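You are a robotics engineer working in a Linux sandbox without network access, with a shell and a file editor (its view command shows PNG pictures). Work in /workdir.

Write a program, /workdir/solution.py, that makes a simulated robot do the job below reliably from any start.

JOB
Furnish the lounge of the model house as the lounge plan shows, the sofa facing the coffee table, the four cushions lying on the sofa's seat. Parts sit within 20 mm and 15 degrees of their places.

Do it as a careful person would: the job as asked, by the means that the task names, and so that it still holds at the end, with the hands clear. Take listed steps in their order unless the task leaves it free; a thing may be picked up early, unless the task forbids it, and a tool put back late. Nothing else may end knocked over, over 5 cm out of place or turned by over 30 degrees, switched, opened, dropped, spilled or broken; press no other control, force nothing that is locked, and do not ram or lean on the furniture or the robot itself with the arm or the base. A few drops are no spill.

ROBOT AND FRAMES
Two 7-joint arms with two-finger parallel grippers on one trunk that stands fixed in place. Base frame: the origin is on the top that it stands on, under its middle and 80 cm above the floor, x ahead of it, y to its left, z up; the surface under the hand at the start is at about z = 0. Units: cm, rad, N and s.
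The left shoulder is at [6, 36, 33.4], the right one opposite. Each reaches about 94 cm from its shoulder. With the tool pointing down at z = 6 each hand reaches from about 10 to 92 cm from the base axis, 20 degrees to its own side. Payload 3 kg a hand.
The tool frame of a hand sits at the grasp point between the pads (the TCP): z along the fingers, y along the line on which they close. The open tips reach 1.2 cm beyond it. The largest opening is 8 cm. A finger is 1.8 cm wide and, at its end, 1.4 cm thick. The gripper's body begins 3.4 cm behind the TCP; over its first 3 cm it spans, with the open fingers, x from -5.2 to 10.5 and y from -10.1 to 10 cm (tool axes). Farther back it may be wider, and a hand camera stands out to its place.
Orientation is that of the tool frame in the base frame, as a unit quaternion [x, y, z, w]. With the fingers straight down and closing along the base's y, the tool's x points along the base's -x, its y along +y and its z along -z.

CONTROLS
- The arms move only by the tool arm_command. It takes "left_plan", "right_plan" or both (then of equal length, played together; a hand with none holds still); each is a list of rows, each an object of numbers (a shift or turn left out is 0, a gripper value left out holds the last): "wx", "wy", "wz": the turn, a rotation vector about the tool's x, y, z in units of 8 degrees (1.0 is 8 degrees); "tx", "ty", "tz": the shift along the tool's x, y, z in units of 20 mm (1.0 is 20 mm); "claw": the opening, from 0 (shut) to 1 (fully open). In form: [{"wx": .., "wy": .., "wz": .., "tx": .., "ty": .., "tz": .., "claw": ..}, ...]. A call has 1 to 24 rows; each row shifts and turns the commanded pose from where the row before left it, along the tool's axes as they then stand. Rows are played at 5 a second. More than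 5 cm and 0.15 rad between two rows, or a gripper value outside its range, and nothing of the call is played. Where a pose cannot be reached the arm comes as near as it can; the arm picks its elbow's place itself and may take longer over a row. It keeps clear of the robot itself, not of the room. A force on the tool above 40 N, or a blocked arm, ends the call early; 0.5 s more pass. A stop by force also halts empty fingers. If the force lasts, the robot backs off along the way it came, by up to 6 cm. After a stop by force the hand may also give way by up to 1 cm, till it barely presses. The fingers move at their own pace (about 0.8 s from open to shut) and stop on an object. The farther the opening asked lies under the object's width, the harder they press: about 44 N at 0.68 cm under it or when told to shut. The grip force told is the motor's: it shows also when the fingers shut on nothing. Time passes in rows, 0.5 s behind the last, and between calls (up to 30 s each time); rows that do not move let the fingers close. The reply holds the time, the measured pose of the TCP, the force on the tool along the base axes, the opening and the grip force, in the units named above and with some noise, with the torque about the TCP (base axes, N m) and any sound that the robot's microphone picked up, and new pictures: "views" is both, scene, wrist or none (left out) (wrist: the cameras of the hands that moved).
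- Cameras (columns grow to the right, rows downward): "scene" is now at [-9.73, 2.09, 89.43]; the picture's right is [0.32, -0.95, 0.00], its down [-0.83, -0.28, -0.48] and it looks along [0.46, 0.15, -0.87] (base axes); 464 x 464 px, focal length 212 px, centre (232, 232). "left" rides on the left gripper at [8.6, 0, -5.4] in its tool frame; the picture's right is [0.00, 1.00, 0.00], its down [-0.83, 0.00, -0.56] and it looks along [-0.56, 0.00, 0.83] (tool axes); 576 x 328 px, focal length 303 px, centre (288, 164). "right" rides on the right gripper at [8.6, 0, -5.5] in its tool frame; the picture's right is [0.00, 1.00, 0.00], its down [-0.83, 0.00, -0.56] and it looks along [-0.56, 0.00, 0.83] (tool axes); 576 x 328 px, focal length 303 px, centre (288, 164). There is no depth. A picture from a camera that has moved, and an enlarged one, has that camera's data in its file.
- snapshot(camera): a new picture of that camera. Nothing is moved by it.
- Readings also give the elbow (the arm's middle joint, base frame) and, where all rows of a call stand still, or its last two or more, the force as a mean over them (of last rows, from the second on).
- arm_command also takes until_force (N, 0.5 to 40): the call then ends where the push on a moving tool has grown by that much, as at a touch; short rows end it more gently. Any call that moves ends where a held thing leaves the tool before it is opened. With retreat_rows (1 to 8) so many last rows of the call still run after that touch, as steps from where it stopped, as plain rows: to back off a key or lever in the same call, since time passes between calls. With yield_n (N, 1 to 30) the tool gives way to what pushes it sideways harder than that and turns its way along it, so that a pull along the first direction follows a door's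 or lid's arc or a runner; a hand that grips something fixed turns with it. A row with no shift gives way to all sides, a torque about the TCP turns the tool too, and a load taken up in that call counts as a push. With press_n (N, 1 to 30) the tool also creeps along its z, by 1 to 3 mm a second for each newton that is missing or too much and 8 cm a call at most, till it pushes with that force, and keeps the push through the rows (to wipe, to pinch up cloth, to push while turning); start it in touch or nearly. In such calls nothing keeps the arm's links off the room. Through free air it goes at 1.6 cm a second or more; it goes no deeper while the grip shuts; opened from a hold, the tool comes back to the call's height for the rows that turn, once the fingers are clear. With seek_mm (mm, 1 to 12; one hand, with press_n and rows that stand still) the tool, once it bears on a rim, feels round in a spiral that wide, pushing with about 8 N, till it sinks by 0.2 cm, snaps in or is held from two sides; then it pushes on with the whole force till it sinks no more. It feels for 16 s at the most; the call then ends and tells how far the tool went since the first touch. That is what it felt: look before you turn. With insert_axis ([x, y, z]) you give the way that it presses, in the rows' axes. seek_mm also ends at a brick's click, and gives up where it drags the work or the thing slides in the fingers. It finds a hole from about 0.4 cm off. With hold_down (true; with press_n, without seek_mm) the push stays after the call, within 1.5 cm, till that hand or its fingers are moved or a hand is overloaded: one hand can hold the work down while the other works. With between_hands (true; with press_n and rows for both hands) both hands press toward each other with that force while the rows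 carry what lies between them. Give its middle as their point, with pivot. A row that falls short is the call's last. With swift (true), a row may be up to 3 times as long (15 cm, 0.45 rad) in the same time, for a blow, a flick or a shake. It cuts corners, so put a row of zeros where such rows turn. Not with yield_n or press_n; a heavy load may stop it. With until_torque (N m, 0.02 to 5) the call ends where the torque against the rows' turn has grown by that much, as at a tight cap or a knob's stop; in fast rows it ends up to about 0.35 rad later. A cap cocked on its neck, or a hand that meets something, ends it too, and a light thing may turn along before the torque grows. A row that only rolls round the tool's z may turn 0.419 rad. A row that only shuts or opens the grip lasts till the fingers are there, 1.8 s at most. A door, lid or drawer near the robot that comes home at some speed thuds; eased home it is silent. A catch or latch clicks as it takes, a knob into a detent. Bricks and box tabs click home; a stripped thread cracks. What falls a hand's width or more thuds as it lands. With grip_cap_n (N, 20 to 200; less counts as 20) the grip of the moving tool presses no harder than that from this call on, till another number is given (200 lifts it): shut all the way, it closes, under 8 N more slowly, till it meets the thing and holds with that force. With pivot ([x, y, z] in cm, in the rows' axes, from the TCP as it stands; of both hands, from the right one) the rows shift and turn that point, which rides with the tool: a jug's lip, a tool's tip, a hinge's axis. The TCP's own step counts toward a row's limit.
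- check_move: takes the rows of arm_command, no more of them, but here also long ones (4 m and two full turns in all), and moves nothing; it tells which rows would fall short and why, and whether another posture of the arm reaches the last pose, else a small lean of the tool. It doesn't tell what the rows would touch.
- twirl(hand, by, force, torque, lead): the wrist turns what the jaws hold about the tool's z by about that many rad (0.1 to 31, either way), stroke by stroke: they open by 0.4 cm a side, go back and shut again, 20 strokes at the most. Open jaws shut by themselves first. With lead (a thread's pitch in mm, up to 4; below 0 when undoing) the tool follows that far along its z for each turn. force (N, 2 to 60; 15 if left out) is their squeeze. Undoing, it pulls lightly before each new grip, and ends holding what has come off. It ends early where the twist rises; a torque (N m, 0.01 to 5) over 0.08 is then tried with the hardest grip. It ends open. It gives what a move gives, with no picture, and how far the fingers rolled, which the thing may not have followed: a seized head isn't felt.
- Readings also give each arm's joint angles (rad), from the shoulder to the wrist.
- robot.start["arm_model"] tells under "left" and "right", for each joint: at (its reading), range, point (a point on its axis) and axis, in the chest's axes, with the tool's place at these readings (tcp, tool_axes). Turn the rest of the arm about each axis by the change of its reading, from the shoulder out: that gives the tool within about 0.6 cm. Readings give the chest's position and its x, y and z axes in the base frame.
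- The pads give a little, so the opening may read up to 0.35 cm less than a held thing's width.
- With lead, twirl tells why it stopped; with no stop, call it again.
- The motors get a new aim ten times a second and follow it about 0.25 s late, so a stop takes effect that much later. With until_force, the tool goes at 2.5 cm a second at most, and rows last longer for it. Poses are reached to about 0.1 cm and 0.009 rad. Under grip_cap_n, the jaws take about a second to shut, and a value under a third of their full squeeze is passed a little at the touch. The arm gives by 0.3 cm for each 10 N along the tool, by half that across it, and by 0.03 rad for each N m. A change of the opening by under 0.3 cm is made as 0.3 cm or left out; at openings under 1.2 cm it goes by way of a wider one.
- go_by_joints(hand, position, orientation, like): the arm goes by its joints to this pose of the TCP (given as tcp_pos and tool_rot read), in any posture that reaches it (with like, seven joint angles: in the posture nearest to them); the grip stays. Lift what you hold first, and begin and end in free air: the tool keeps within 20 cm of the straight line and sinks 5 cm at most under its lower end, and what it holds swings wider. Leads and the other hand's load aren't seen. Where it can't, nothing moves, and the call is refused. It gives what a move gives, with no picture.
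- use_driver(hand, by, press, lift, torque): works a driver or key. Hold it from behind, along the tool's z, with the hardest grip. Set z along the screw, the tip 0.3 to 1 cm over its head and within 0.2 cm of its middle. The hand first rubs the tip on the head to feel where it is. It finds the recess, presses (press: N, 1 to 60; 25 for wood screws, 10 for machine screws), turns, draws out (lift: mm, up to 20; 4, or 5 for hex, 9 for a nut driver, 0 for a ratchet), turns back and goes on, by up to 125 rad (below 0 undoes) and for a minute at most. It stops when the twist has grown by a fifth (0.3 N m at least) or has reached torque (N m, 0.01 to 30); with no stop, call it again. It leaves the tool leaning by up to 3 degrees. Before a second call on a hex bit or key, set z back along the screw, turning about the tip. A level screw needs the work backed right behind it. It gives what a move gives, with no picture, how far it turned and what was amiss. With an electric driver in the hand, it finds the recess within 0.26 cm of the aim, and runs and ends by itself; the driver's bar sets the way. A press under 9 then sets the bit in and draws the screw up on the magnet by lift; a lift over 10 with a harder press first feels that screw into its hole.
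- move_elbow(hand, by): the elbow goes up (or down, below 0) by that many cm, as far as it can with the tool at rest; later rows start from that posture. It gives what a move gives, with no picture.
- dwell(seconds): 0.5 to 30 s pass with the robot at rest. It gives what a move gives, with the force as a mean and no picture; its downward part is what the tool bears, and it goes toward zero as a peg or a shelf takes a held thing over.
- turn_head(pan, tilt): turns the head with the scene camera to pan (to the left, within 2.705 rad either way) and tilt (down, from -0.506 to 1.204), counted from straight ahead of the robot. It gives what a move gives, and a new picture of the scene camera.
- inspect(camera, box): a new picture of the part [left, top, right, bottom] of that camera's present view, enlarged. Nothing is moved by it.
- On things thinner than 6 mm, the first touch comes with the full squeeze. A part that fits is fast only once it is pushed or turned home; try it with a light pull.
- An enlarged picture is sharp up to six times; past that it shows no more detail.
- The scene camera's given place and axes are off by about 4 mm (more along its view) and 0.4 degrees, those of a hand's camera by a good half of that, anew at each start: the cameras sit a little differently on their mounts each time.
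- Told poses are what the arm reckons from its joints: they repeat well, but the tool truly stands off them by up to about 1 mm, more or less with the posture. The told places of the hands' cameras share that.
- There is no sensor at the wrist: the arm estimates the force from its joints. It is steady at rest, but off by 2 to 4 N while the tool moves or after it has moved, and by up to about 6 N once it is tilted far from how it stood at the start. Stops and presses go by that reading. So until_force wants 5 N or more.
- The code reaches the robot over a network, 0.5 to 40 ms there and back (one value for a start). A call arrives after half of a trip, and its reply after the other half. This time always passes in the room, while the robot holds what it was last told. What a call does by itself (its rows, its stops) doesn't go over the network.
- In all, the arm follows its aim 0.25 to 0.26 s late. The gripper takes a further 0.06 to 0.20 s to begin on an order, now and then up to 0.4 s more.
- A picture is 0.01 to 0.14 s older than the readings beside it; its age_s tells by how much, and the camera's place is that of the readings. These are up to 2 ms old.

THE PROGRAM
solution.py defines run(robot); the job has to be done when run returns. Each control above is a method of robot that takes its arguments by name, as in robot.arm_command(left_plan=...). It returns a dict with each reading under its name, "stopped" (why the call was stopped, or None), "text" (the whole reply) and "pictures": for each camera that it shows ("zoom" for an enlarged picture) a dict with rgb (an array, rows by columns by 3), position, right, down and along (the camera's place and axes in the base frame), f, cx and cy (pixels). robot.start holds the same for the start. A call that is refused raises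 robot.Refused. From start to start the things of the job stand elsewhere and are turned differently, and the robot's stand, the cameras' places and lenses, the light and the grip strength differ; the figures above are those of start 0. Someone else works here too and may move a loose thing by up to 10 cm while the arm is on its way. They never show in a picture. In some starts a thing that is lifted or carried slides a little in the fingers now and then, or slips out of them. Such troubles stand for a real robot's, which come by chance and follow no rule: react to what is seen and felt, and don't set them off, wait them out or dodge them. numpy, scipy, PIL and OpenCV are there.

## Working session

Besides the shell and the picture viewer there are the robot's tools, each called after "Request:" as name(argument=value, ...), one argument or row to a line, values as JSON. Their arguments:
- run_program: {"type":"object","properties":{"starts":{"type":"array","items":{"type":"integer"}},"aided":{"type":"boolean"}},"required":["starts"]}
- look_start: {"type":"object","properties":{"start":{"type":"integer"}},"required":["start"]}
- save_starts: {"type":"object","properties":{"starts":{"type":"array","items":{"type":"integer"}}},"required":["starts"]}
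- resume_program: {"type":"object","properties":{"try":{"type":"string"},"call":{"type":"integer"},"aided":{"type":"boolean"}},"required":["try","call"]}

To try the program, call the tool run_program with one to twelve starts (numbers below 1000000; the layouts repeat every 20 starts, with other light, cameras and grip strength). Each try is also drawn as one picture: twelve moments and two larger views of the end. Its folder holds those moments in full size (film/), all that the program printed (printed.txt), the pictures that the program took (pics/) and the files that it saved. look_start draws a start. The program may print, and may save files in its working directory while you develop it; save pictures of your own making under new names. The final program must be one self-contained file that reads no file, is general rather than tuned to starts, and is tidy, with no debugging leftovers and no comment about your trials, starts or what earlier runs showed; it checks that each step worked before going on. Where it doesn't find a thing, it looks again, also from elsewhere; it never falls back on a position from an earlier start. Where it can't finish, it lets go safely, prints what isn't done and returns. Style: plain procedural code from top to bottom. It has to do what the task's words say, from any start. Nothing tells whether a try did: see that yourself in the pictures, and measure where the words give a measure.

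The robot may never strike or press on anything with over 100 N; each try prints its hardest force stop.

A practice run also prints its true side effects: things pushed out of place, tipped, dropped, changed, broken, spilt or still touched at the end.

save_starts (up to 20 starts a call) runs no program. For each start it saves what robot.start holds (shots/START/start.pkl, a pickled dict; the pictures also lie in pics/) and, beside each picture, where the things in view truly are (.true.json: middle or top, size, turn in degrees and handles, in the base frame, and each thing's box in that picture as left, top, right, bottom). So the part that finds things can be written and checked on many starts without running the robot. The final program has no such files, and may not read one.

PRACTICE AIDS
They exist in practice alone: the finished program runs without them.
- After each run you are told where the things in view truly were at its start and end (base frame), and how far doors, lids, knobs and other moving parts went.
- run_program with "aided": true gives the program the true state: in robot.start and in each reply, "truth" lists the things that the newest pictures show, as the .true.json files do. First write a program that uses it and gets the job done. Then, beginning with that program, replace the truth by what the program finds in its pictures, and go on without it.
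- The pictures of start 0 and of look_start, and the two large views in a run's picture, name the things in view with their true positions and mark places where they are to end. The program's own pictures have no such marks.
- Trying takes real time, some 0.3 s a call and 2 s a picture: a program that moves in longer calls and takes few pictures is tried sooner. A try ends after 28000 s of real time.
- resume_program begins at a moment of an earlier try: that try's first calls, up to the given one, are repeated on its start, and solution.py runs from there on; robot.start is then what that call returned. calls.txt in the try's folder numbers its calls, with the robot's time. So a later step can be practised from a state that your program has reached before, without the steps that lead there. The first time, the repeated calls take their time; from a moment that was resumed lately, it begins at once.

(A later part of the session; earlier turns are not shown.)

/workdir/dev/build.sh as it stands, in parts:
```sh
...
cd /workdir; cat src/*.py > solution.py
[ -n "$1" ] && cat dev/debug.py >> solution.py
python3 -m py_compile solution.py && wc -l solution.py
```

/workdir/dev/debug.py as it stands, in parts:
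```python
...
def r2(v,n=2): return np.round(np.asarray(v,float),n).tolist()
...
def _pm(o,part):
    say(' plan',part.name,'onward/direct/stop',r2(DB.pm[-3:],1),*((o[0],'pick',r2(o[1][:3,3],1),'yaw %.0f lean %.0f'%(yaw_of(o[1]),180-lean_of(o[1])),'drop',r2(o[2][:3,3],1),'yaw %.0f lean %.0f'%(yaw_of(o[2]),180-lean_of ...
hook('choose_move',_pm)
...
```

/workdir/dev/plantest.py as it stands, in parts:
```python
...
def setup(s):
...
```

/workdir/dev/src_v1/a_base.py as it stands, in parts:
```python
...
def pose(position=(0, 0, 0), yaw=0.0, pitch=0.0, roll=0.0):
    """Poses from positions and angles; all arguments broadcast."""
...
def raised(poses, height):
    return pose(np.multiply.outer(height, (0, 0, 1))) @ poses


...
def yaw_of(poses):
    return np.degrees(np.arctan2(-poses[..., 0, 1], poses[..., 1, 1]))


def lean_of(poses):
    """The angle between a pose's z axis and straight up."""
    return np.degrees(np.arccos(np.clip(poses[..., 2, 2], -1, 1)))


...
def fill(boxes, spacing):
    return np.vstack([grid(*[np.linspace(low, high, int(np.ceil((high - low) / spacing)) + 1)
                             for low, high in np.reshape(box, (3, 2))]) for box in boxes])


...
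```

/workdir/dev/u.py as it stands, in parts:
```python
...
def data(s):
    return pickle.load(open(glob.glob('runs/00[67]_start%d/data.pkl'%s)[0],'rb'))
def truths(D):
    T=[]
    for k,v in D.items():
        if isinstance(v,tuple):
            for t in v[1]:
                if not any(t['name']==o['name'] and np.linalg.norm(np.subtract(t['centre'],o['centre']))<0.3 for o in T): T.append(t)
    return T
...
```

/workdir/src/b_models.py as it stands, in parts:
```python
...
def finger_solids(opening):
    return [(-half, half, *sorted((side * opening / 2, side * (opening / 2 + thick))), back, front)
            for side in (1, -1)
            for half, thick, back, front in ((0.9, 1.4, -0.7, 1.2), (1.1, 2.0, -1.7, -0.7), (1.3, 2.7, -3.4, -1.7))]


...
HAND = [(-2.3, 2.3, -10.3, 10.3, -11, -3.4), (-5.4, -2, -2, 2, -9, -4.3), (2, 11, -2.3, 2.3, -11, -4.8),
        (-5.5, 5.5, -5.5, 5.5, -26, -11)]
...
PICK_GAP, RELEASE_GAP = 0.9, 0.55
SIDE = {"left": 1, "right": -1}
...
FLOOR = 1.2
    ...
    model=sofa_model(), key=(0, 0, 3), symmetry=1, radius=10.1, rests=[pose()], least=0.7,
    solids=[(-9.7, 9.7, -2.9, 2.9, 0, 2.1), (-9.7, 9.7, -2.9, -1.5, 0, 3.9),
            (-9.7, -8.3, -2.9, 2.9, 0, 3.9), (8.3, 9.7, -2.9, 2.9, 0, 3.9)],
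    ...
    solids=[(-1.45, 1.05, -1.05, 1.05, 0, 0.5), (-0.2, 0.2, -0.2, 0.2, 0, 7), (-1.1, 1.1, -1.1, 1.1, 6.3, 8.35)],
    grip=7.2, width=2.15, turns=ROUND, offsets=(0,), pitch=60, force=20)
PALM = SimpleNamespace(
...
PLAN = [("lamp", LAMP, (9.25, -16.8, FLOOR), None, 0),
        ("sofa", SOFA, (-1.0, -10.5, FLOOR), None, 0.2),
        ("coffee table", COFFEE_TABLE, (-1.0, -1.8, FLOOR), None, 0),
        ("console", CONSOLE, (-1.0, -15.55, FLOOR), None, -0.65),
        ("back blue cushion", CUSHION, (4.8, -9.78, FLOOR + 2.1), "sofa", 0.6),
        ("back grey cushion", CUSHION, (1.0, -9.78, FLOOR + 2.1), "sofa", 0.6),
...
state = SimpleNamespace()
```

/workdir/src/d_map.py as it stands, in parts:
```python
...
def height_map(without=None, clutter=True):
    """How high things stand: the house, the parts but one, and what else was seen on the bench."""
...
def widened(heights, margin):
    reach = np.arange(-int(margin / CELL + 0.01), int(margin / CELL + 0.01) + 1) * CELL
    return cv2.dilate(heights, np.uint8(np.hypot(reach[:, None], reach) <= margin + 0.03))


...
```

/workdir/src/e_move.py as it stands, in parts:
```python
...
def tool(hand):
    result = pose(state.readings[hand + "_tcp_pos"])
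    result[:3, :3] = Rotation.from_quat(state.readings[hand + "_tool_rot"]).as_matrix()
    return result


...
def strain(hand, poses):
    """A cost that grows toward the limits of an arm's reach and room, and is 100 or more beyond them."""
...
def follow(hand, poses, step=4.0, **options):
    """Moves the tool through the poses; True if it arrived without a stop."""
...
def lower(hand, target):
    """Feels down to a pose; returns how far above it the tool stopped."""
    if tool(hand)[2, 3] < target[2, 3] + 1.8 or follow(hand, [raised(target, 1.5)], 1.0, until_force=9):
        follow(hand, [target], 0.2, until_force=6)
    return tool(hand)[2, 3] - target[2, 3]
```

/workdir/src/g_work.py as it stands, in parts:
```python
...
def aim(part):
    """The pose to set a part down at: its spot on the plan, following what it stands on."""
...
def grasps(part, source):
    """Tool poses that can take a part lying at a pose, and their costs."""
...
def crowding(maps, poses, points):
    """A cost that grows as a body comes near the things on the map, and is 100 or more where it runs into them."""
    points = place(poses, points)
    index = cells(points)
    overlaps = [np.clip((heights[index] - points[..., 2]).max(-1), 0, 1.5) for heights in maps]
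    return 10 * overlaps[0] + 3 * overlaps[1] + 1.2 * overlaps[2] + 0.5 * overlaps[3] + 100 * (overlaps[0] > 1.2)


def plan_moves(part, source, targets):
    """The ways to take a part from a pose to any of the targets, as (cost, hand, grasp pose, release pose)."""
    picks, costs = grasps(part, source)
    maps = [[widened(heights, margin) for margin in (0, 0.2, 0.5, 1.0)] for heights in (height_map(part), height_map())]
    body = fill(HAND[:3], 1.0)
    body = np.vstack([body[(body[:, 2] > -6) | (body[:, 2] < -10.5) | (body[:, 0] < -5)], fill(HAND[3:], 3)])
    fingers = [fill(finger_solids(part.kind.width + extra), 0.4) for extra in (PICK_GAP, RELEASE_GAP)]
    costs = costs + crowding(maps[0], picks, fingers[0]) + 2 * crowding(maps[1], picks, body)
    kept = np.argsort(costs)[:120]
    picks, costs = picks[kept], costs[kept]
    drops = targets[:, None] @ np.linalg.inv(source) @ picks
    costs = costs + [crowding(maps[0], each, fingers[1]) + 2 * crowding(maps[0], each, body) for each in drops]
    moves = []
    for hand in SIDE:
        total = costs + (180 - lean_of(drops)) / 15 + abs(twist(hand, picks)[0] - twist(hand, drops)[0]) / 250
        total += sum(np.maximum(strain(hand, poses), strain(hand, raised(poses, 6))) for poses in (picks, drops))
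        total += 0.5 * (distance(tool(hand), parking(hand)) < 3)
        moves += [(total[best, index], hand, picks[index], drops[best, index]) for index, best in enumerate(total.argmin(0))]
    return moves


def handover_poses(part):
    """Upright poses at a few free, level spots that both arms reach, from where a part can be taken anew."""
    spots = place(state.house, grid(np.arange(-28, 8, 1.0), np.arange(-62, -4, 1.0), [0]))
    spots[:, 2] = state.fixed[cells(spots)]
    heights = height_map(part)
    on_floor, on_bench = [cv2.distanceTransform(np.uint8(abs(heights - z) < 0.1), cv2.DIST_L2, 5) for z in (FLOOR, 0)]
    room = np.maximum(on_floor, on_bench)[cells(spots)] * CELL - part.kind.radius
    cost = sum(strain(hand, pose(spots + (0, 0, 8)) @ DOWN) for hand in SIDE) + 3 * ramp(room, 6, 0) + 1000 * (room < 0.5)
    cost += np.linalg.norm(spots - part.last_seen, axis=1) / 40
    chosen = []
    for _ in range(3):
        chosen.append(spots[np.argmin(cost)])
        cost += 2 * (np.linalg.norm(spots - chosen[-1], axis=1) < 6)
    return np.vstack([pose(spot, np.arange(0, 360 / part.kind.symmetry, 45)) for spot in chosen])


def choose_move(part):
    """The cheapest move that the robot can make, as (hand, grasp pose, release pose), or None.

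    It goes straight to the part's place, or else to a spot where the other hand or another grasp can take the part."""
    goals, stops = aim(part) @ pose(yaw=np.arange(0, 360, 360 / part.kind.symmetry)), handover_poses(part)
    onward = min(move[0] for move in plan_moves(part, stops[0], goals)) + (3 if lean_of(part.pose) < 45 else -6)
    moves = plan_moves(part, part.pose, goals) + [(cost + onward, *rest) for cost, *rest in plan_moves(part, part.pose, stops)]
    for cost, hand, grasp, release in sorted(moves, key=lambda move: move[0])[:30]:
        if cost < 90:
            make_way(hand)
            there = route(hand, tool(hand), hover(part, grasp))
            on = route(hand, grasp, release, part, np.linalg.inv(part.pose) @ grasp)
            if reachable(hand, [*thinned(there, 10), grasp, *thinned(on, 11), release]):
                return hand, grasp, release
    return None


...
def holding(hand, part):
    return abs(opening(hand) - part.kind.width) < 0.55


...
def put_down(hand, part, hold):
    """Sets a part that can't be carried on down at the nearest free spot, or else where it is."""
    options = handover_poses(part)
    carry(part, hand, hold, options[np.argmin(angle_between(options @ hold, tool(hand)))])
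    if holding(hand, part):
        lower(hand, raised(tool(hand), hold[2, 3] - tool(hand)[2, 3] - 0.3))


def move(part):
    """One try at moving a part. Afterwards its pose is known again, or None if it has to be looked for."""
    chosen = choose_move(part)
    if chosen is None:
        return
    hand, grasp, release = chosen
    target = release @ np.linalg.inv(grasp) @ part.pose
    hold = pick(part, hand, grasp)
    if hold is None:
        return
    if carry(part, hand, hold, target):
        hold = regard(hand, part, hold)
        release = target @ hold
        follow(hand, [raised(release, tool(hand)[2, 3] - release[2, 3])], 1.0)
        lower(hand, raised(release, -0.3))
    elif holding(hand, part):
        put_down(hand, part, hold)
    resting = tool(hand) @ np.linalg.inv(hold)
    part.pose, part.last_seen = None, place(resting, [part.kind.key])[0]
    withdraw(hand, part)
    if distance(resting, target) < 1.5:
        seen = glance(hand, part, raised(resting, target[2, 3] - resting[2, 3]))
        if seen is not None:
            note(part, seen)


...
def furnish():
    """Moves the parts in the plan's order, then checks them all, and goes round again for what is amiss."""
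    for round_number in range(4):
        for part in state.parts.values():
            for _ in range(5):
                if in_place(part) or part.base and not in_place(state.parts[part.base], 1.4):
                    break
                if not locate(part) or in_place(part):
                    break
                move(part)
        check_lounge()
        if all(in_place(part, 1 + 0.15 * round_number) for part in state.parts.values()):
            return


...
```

```bash
cd /workdir && python3 - <<'E'
import re
s=open('src/b_models.py').read()
s=s.replace('(-1.0, -10.5, FLOOR), None, 0.2)','(-1.0, -10.5, FLOOR), None, 0.3)').replace('None, -0.65)','None, -0.85)').replace('"sofa", 0.6)','"sofa", 0.75)')
s=s.replace('(-9.7, 9.7, -2.9, -1.5, 0, 3.9)','(-9.7, 9.7, -2.9, -1.6, 0, 3.9)')
open('src/b_models.py','w').write(s)
E
cat > /tmp/t.py <<'E'
import sys; sys.argv=['x']
__name__='x'
exec(open('dev/plantest.py').read())
setup(10); p=state.parts['palm']
print([t for t in truths(data(10)) if 'palm' in t['name']])
stops=handover_poses(p); print(stops[::8,:3,3])
picks,c=grasps(p,p.pose)
maps=[widened(height_map(p),m) for m in (0,.2,.5,1)]
body=fill(HAND,1.0); fg=fill(finger_solids(2.9),.4)
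for P,cc in zip(picks,c):
    D=stops@np.linalg.inv(p.pose)@P
    if 180-lean_of(D[0])>55: continue
    print('lean %.0f/%.0f yaw %.0f'%(180-lean_of(P),180-lean_of(D[0]),yaw_of(P)),P[:3,3].round(1),'fing %.1f body %.1f'%(crowding(maps,P,fg),crowding(maps,P,body)),'strain',[round(float(strain(h,P)),1) for h in SIDE],'drop z %.2f'%(D[0,2,3]-stops[0,2,3]),crowding(maps,D,body).min().round(1),crowding(maps,D,fg).min().round(1))
E
python3 /tmp/t.py
```

```text
[{'name': 'miniature potted palm', 'centre': [45.5, -14.7, 0.7], 'size': [2.1, 1.7, 2.1], 'yaw': 99.0, 'tilt': 77, 'foot_top_z': [-0.5, 1.9]}]
[[ 52.         -14.           0.        ]
 [ 46.         -13.           0.        ]
 [ 45.          17.           1.20000005]]
lean 29/48 yaw 99 [ 45.4 -14.4   1.6] fing 0.0 body 1.4 strain [101.0, 0.0] drop z 1.61 122.0 0.0
lean 41/36 yaw 99 [ 45.4 -14.4   1.6] fing 0.0 body 122.0 strain [101.0, 0.0] drop z 1.61 14.6 0.0
lean 53/24 yaw 99 [ 45.4 -14.4   1.6] fing 0.0 body 122.0 strain [101.0, 100.0] drop z 1.60 0.0 0.0
lean 53/24 yaw -81 [ 45.4 -14.4   1.6] fing 0.0 body 122.0 strain [100.0, 101.0] drop z 1.60 0.0 0.0
lean 41/36 yaw -81 [ 45.4 -14.4   1.6] fing 0.0 body 122.0 strain [0.0, 101.0] drop z 1.61 0.0 0.0
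lean 29/48 yaw -81 [ 45.4 -14.4   1.6] fing 0.0 body 122.0 strain [0.0, 101.0] drop z 1.61 0.8 0.0
```

```bash
cd /workdir && python3 - <<'E'
def sub(f,a,b):
    s=open(f).read(); assert s.count(a)==1,(f,a,s.count(a)); open(f,'w').write(s.replace(a,b))
f='src/g_work.py'
sub(f,'def plan_moves(part, source, targets):','def plan_moves(part, source, targets, extra=0.0):')
sub(f,'''    costs = costs + [crowding(maps[0], each, fingers[1]) + 2 * crowding(maps[0], each, body) for each in drops]
''','''    costs = costs + [crowding(maps[0], each, fingers[1]) + 2 * crowding(maps[0], each, body) for each in drops]
    costs += np.reshape(extra, (-1, 1))
''')
sub(f,'for extra in (PICK_GAP, RELEASE_GAP)]','for gap in (PICK_GAP, RELEASE_GAP)]')
sub(f,'part.kind.width + extra), 0.4)','part.kind.width + gap), 0.4)')
sub(f,'''    goals, stops = aim(part) @ pose(yaw=np.arange(0, 360, 360 / part.kind.symmetry)), handover_poses(part)
    onward = min(move[0] for move in plan_moves(part, stops[0], goals)) + (3 if lean_of(part.pose) < 45 else -6)
    moves = plan_moves(part, part.pose, goals) + [(cost + onward, *rest) for cost, *rest in plan_moves(part, part.pose, stops)]
''','''    goals, stops = aim(part) @ pose(yaw=np.arange(0, 360, 360 / part.kind.symmetry)), handover_poses(part)
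    if lean_of(part.pose) > 45:
        goals, stops = stops, stops @ pose(part.kind.rests[-1][:3, 3] - part.pose[:3, 3]) @ part.pose
    onward = [3 + min(move[0] for move in plan_moves(part, stop, goals)) for stop in stops]
    moves = plan_moves(part, part.pose, goals) + plan_moves(part, part.pose, stops, onward)
''')
sub(f,'''    It goes straight to the part's place, or else to a spot where the other hand or another grasp can take the part."""''','''    It goes straight to the part's place, or else to a spot where the other hand or another grasp can take the part.
    A part that has fallen over is first stood up at such a spot."""''')
sub(f,'''        follow(hand, [raised(release, tool(hand)[2, 3] - release[2, 3])], 1.0)
        lower(hand, raised(release, -0.3))
    elif holding(hand, part):
        put_down(hand, part, hold)
''','''        arrived = follow(hand, [raised(release, tool(hand)[2, 3] - release[2, 3])], 1.0)
        arrived = arrived and lower(hand, raised(release, -0.3)) < 1.3
    else:
        arrived = False
    if holding(hand, part) and not arrived:
        put_down(hand, part, hold)
''')
s=open('src/b_models.py').read().replace('pitch=60','pitch=84'); open('src/b_models.py','w').write(s)
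s=open('dev/debug.py').read().replace("'onward/direct/stop',r2(DB.pm[-3:],1)","'direct/via',r2(DB.pm[-2:],1)"); open('dev/debug.py','w').write(s)
s=open('dev/plantest.py').read().replace('PM[-3:]','PM[-2:]').replace('range(3)','range(4)'); open('dev/plantest.py','w').write(s)
E
dev/build.sh debug; (python3 dev/plantest.py 10 0 3 4 6 9 11 > /tmp/a.txt &  python3 dev/plantest.py 19 15 16 8 14 17 7 > /tmp/b.txt; wait); cat /tmp/a.txt /tmp/b.txt | awk '{ if ($0 ~ /layout|  t |NONE|lean [1-9]/ || $0 ~ /\[[1-9][0-9]/ || $0 ~ /\[[6-9]\./) print }'
```

```text
1099 solution.py
layout 10
  lamp               [2.3, 5.5] left [34. -4.] yaw 168 lean 0 -> [54. 29.] yaw 90 lean 0
  sofa               [8.8, 12.6] right [30. 44.] yaw 90 lean 24 -> [40. 36.] yaw -0 lean 24
  coffee table       [0.8, 4.3] left [39. -2.] yaw -82 lean 0 -> [44. 44.] yaw -0 lean 0
  console            [3.5, 7.0] left [36.  6.] yaw -8 lean 0 -> [44. 30.] yaw -0 lean 0
  back blue cushion  [8.1, 8.7] left [24.  6.] yaw -13 lean 12 -> [50. 37.] yaw -0 lean 12
  back grey cushion  [3.2, 6.7] left [ 38. -10.] yaw -27 lean 0 -> [46. 37.] yaw -0 lean 0
  front grey cushion [4.1, 7.7] left [29. -0.] yaw -64 lean 0 -> [42. 37.] yaw -0 lean 0
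  front blue cushion [5.6, 9.2] left [19. -0.] yaw -55 lean 12 -> [38. 37.] yaw -0 lean 12
  palm               [147.3, 10.5] right [ 45. -14.] yaw 99 lean 5 -> [ 40. -11.] yaw 144 lean 5
  palm               [5.7, 9.8] left [ 40. -11.] yaw -36 lean 29 -> [33.  0.] yaw -45 lean 48
  palm               [1.2, 4.7] left [32.  1.] yaw 165 lean 0 -> [47. 30.] yaw 30 lean 0
  t 13
layout 0
  lamp               [1.5, 5.0] left [33. -2.] yaw -7 lean 0 -> [54. 29.] yaw 60 lean 0
  sofa               [8.8, 12.6] right [30. 44.] yaw 90 lean 24 -> [40. 36.] yaw -0 lean 24
  coffee table       [0.8, 4.3] left [39. -7.] yaw -79 lean 0 -> [44. 44.] yaw -0 lean 0
  console            [3.5, 7.0] left [37.  5.] yaw -0 lean 0 -> [44. 30.] yaw -0 lean 0
  back blue cushion  [5.5, 8.2] left [28.  7.] yaw -67 lean 0 -> [50. 37.] yaw -0 lean 0
  back grey cushion  [3.1, 6.9] left [ 38. -14.] yaw -65 lean 0 -> [46. 37.] yaw -0 lean 0
  front grey cushion [4.1, 8.2] left [28.  2.] yaw -62 lean 0 -> [42. 37.] yaw -0 lean 0
  front blue cushion [5.7, 9.4] left [ 50. -13.] yaw -41 lean 12 -> [38. 37.] yaw -0 lean 12
  palm               [0.5, 4.0] left [22. -0.] yaw -141 lean 0 -> [48. 30.] yaw -90 lean 0
  t 9
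layout 3
  lamp               [1.5, 5.0] left [30. -5.] yaw -72 lean 0 -> [54. 39.] yaw 90 lean 0
  sofa               [2.8, 7.3] left [30. 58.] yaw 90 lean 0 -> [44. 46.] yaw -0 lean 0
  coffee table       [0.8, 4.3] left [40.  5.] yaw 10 lean 0 -> [44. 54.] yaw -0 lean 0
  console            [5.8, 8.9] left [39. 15.] yaw -174 lean 0 -> [48. 40.] yaw 180 lean 0
  back blue cushion  [4.7, 8.4] left [37. -3.] yaw -75 lean 12 -> [50. 47.] yaw -0 lean 12
  back grey cushion  [16.2, 6.7] right [20. 17.] yaw 86 lean 0 -> [41. -2.] yaw 45 lean 0
  back grey cushion  [3.1, 6.6] left [41. -2.] yaw -45 lean 0 -> [46. 47.] yaw -0 lean 0
  front grey cushion [5.6, 7.3] left [24.  9.] yaw -84 lean 0 -> [42. 47.] yaw -0 lean 0
  front blue cushion [7.2, 9.3] left [20. 12.] yaw -83 lean 24 -> [38. 47.] yaw -0 lean 24
  palm               [4.4, 4.5] left [19.  7.] yaw 172 lean 12 -> [48. 40.] yaw 60 lean 12
  t 9
layout 4
  lamp               [2.6, 4.7] left [ 42. -26.] yaw -131 lean 0 -> [54.  9.] yaw 60 lean 0
  sofa               [0.8, 4.3] right [30. 28.] yaw 90 lean 0 -> [44. 16.] yaw -0 lean 0
  coffee table       [17.7, 21.2] left [ 35. -22.] yaw -0 lean 0 -> [44. 24.] yaw -0 lean 0
  console            [4.1, 7.6] left [ 37. -16.] yaw -2 lean 0 -> [46. 10.] yaw -0 lean 0
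  back blue cushion  [9.2, 13.0] left [ 19. -15.] yaw -94 lean 0 -> [50. 17.] yaw 0 lean 0
  back grey cushion  [7.7, 11.2] left [ 25. -17.] yaw -71 lean 0 -> [46. 17.] yaw -0 lean 0
  front grey cushion [4.7, 8.3] left [ 39. -30.] yaw -100 lean 0 -> [42. 17.] yaw -90 lean 0
  front blue cushion [13.1, 16.9] left [ 20. -28.] yaw -149 lean 24 -> [38. 17.] yaw 180 lean 24
  palm               [1.7, 5.0] left [ 20. -24.] yaw -95 lean 0 -> [48. 10.] yaw -105 lean 0
  t 8
layout 6
  lamp               [1.7, 5.2] left [23. -3.] yaw -92 lean 0 -> [54. 34.] yaw 90 lean 0
  sofa               [6.2, 9.2] left [30. 55.] yaw 90 lean 12 -> [46. 41.] yaw -0 lean 12
  coffee table       [0.7, 4.3] left [40.  3.] yaw -15 lean 0 -> [44. 49.] yaw 0 lean 0
  console            [7.9, 8.8] left [27.  9.] yaw 9 lean 0 -> [47. 35.] yaw 180 lean 0
  back blue cushion  [4.9, 8.1] left [42. -5.] yaw -155 lean 0 -> [50. 42.] yaw -0 lean 0
  back grey cushion  [6.2, 8.4] left [21.  3.] yaw 162 lean 12 -> [46. 42.] yaw -0 lean 12
  front grey cushion [4.7, 7.9] left [26.  5.] yaw -111 lean 0 -> [42. 42.] yaw -0 lean 0
  front blue cushion [7.9, 12.8] left [50. -6.] yaw -114 lean 24 -> [38. 42.] yaw -0 lean 24
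  palm               [0.5, 4.0] left [38. -9.] yaw -146 lean 0 -> [48. 35.] yaw -90 lean 0
  t 8
layout 9
  lamp               [6.7, 5.4] right [21. 12.] yaw 18 lean 0 -> [41. -8.] yaw 120 lean 0
  lamp               [1.4, 4.9] left [41. -8.] yaw -0 lean 0 -> [49. 34.] yaw 90 lean 0
  sofa               [104.5, 13.7] left [25. 57.] yaw -90 lean 24 -> [37. 50.] yaw -90 lean 24
  sofa               [4.2, 10.8] left [37. 50.] yaw 90 lean 0 -> [43. 41.] yaw 0 lean 0
  coffee table       [1.9, 5.4] left [33.  2.] yaw -6 lean 0 -> [39. 49.] yaw -0 lean 0
  console            [5.6, 9.2] left [32. 10.] yaw -4 lean 12 -> [40. 35.] yaw 0 lean 12
  back blue cushion  [5.1, 9.7] left [29. -9.] yaw -91 lean 0 -> [45. 42.] yaw -0 lean 0
  back grey cushion  [6.9, 10.6] left [17.  1.] yaw -86 lean 12 -> [41. 42.] yaw -0 lean 12
  front grey cushion [5.9, 9.4] left [ 34. -10.] yaw -104 lean 12 -> [37. 42.] yaw -0 lean 12
  front blue cushion [8.1, 10.8] left [16.  8.] yaw -111 lean 24 -> [33. 42.] yaw -0 lean 24
  palm               [3.0, 5.0] left [20.  5.] yaw -107 lean 0 -> [42. 35.] yaw -90 lean 0
  t 12
layout 11
  lamp               [2.3, 5.0] left [34. -5.] yaw -74 lean 0 -> [49. 39.] yaw -90 lean 0
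  sofa               [6.0, 10.5] left [25. 60.] yaw 90 lean 12 -> [41. 46.] yaw -0 lean 12
  coffee table       [1.4, 4.9] left [35.  6.] yaw 10 lean 0 -> [39. 54.] yaw -0 lean 0
  console            [6.6, 9.7] left [30. 15.] yaw -15 lean 12 -> [40. 40.] yaw 0 lean 12
  back blue cushion  [106.9, 9.2] right [16. 18.] yaw 86 lean 0 -> [34.  8.] yaw 90 lean 0
  back blue cushion  [4.7, 8.2] left [34.  8.] yaw -90 lean 0 -> [45. 47.] yaw -0 lean 0
  back grey cushion  [15.8, 7.9] right [15. 14.] yaw 177 lean 0 -> [34.  8.] yaw 45 lean 0
  back grey cushion  [4.0, 7.5] left [34.  8.] yaw -45 lean 0 -> [41. 47.] yaw -0 lean 0
  front grey cushion [5.3, 9.2] left [36. -0.] yaw -142 lean 0 -> [37. 47.] yaw -0 lean 0
  front blue cushion [7.2, 10.1] left [20.  6.] yaw -94 lean 24 -> [33. 47.] yaw -0 lean 24
  palm               [3.6, 5.3] left [26.  9.] yaw -21 lean 0 -> [42. 40.] yaw -90 lean 0
  t 9
layout 19
  lamp               [1.0, 4.5] left [32.  1.] yaw 5 lean 0 -> [54. 44.] yaw 90 lean 0
  sofa               [1.7, 5.3] left [30. 63.] yaw 90 lean 0 -> [44. 51.] yaw -0 lean 0
  coffee table       [2.5, 6.2] left [40. 10.] yaw -78 lean 0 -> [42. 59.] yaw -0 lean 0
  console            [5.5, 8.3] left [34. 18.] yaw -19 lean 0 -> [45. 45.] yaw -0 lean 0
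  back blue cushion  [6.5, 11.2] left [48.  4.] yaw 46 lean 12 -> [50. 52.] yaw -0 lean 12
  back grey cushion  [6.6, 7.0] left [21.  9.] yaw 152 lean 12 -> [46. 52.] yaw -0 lean 12
  front grey cushion [8.2, 10.9] left [26.  5.] yaw -134 lean 0 -> [42. 52.] yaw -0 lean 0
  front blue cushion [8.3, 7.9] right [21. 18.] yaw 133 lean 0 -> [40.  9.] yaw 45 lean 0
  front blue cushion [4.2, 7.7] left [40.  9.] yaw -45 lean 0 -> [38. 52.] yaw -0 lean 0
  palm               [0.8, 4.3] left [43.  1.] yaw -47 lean 0 -> [48. 45.] yaw 75 lean 0
  t 10
layout 15
  lamp               [2.6, 4.6] right [ 46. -32.] yaw -175 lean 0 -> [54.  9.] yaw 60 lean 0
  sofa               [0.8, 4.3] right [30. 28.] yaw 90 lean 0 -> [44. 16.] yaw -0 lean 0
  coffee table       [1.2, 4.6] left [ 39. -22.] yaw -1 lean 0 -> [44. 24.] yaw 0 lean 0
  console            [8.4, 11.4] left [ 36. -16.] yaw -179 lean 12 -> [40. 10.] yaw -0 lean 12
  back blue cushion  [9.5, 13.1] left [ 25. -21.] yaw 3 lean 0 -> [50. 17.] yaw -0 lean 0
  back grey cushion  [8.2, 11.6] left [ 20. -22.] yaw -132 lean 0 -> [46. 17.] yaw -0 lean 0
  front grey cushion [3.9, 8.0] left [ 24. -27.] yaw -152 lean 0 -> [42. 17.] yaw -90 lean 0
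  front blue cushion [9.4, 13.2] left [ 20. -26.] yaw -174 lean 12 -> [38. 17.] yaw 180 lean 12
  palm               [1.1, 4.5] left [ 32. -20.] yaw -8 lean 0 -> [48. 10.] yaw -120 lean 0
  t 8
layout 16
  lamp               [2.9, 5.7] right [ 42. -33.] yaw -174 lean 0 -> [54.  9.] yaw 90 lean 0
  sofa               [0.8, 4.3] right [30. 28.] yaw 90 lean 0 -> [44. 16.] yaw -0 lean 0
  coffee table       [0.6, 4.1] left [ 39. -22.] yaw -73 lean 0 -> [44. 24.] yaw -0 lean 0
  console            [3.6, 7.1] left [ 38. -15.] yaw 1 lean 0 -> [45. 10.] yaw -0 lean 0
  back blue cushion  [10.7, 14.2] left [ 26. -16.] yaw -16 lean 0 -> [50. 17.] yaw -0 lean 0
  back grey cushion  [9.5, 12.7] left [ 19. -23.] yaw -151 lean 12 -> [46. 17.] yaw -0 lean 12
  front grey cushion [3.6, 7.2] left [ 19. -16.] yaw -120 lean 0 -> [42. 17.] yaw -90 lean 0
  front blue cushion [24.9, 28.4] left [ 22. -30.] yaw -172 lean 12 -> [38. 17.] yaw 180 lean 12
  palm               [1.2, 4.7] left [ 29. -20.] yaw -41 lean 0 -> [47. 10.] yaw 180 lean 0
  t 8
layout 8
  lamp               [2.6, 4.6] right [ 46. -31.] yaw -7 lean 0 -> [54.  9.] yaw 180 lean 0
  sofa               [0.8, 4.3] right [30. 28.] yaw 90 lean 0 -> [44. 16.] yaw -0 lean 0
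  coffee table       [4.1, 7.6] left [ 38. -22.] yaw -8 lean 0 -> [46. 24.] yaw -0 lean 0
  console            [4.8, 8.3] left [ 39. -16.] yaw -176 lean 0 -> [48. 10.] yaw 180 lean 0
  back blue cushion  [9.3, 12.7] left [ 27. -22.] yaw -104 lean 0 -> [50. 17.] yaw -0 lean 0
  back grey cushion  [7.8, 11.2] left [ 21. -18.] yaw -115 lean 0 -> [46. 17.] yaw -0 lean 0
  front grey cushion [4.3, 8.4] left [ 39. -29.] yaw -170 lean 0 -> [42. 17.] yaw -90 lean 0
  front blue cushion [9.4, 12.3] left [ 23. -27.] yaw -151 lean 0 -> [38. 17.] yaw 180 lean 0
  palm               [1.1, 4.5] left [ 20. -22.] yaw -139 lean 0 -> [48. 10.] yaw -30 lean 0
  t 8
layout 14
  lamp               [2.1, 4.1] left [ 24. -27.] yaw -151 lean 0 -> [54.  9.] yaw -90 lean 0
  sofa               [0.8, 4.3] right [30. 28.] yaw 90 lean 0 -> [44. 16.] yaw -0 lean 0
  coffee table       [0.7, 4.1] left [ 36. -22.] yaw -3 lean 0 -> [44. 24.] yaw 0 lean 0
  console            [8.4, 11.4] left [ 39. -14.] yaw -164 lean 12 -> [41. 10.] yaw -0 lean 12
  back blue cushion  [9.1, 13.2] left [ 20. -15.] yaw -60 lean 0 -> [50. 17.] yaw -0 lean 0
  back grey cushion  [7.9, 11.3] left [ 21. -22.] yaw -147 lean 0 -> [46. 17.] yaw -0 lean 0
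  front grey cushion [7.0, 10.5] right [ 25. -15.] yaw 58 lean 12 -> [42. 17.] yaw 90 lean 12
  front blue cushion [8.4, 11.2] left [ 30. -21.] yaw -81 lean 0 -> [38. 17.] yaw -0 lean 0
  palm               [1.6, 5.0] left [ 38. -29.] yaw -14 lean 0 -> [48. 10.] yaw -90 lean 0
  t 8
layout 17
  lamp               [4.4, 6.4] left [ 37. -35.] yaw -72 lean 0 -> [54.  9.] yaw 180 lean 0
  sofa               [0.8, 4.3] right [30. 28.] yaw 90 lean 0 -> [44. 16.] yaw -0 lean 0
  coffee table       [0.7, 4.2] right [ 50. -33.] yaw 89 lean 0 -> [44. 24.] yaw 180 lean 0
  console            [3.6, 7.1] left [ 38. -14.] yaw -0 lean 0 -> [45. 10.] yaw -0 lean 0
  back blue cushion  [9.1, 12.6] left [ 27. -14.] yaw -68 lean 0 -> [50. 17.] yaw -0 lean 0
  back grey cushion  [7.7, 11.7] left [ 20. -18.] yaw -61 lean 0 -> [46. 17.] yaw -0 lean 0
  front grey cushion [3.7, 7.8] left [ 20. -11.] yaw -109 lean 0 -> [42. 17.] yaw -90 lean 0
  front blue cushion [9.3, 12.5] left [ 38. -29.] yaw -114 lean 0 -> [38. 17.] yaw 0 lean 0
  palm               [0.8, 4.3] left [ 33. -19.] yaw -41 lean 0 -> [48. 10.] yaw -90 lean 0
  t 8
layout 7
  lamp               [2.0, 5.5] left [24. -1.] yaw -122 lean 0 -> [54. 29.] yaw 90 lean 0
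  sofa               [8.8, 12.6] right [30. 44.] yaw 90 lean 24 -> [40. 36.] yaw -0 lean 24
  coffee table       [7.2, 11.1] left [36. -0.] yaw -11 lean 0 -> [46. 44.] yaw -0 lean 0
  console            [4.1, 7.9] left [38.  6.] yaw -0 lean 0 -> [46. 30.] yaw -0 lean 0
  back blue cushion  [6.6, 8.4] left [19.  8.] yaw 139 lean 12 -> [50. 37.] yaw -0 lean 12
  back grey cushion  [3.1, 6.8] left [ 42. -11.] yaw -38 lean 0 -> [46. 37.] yaw -0 lean 0
  front grey cushion [4.5, 8.3] left [26. -6.] yaw -10 lean 0 -> [42. 37.] yaw -0 lean 0
  front blue cushion [5.6, 9.4] left [ 34. -15.] yaw -73 lean 12 -> [38. 37.] yaw 0 lean 12
  palm               [1.1, 4.5] left [41. -7.] yaw 168 lean 0 -> [48. 30.] yaw -0 lean 0
  t 9
```

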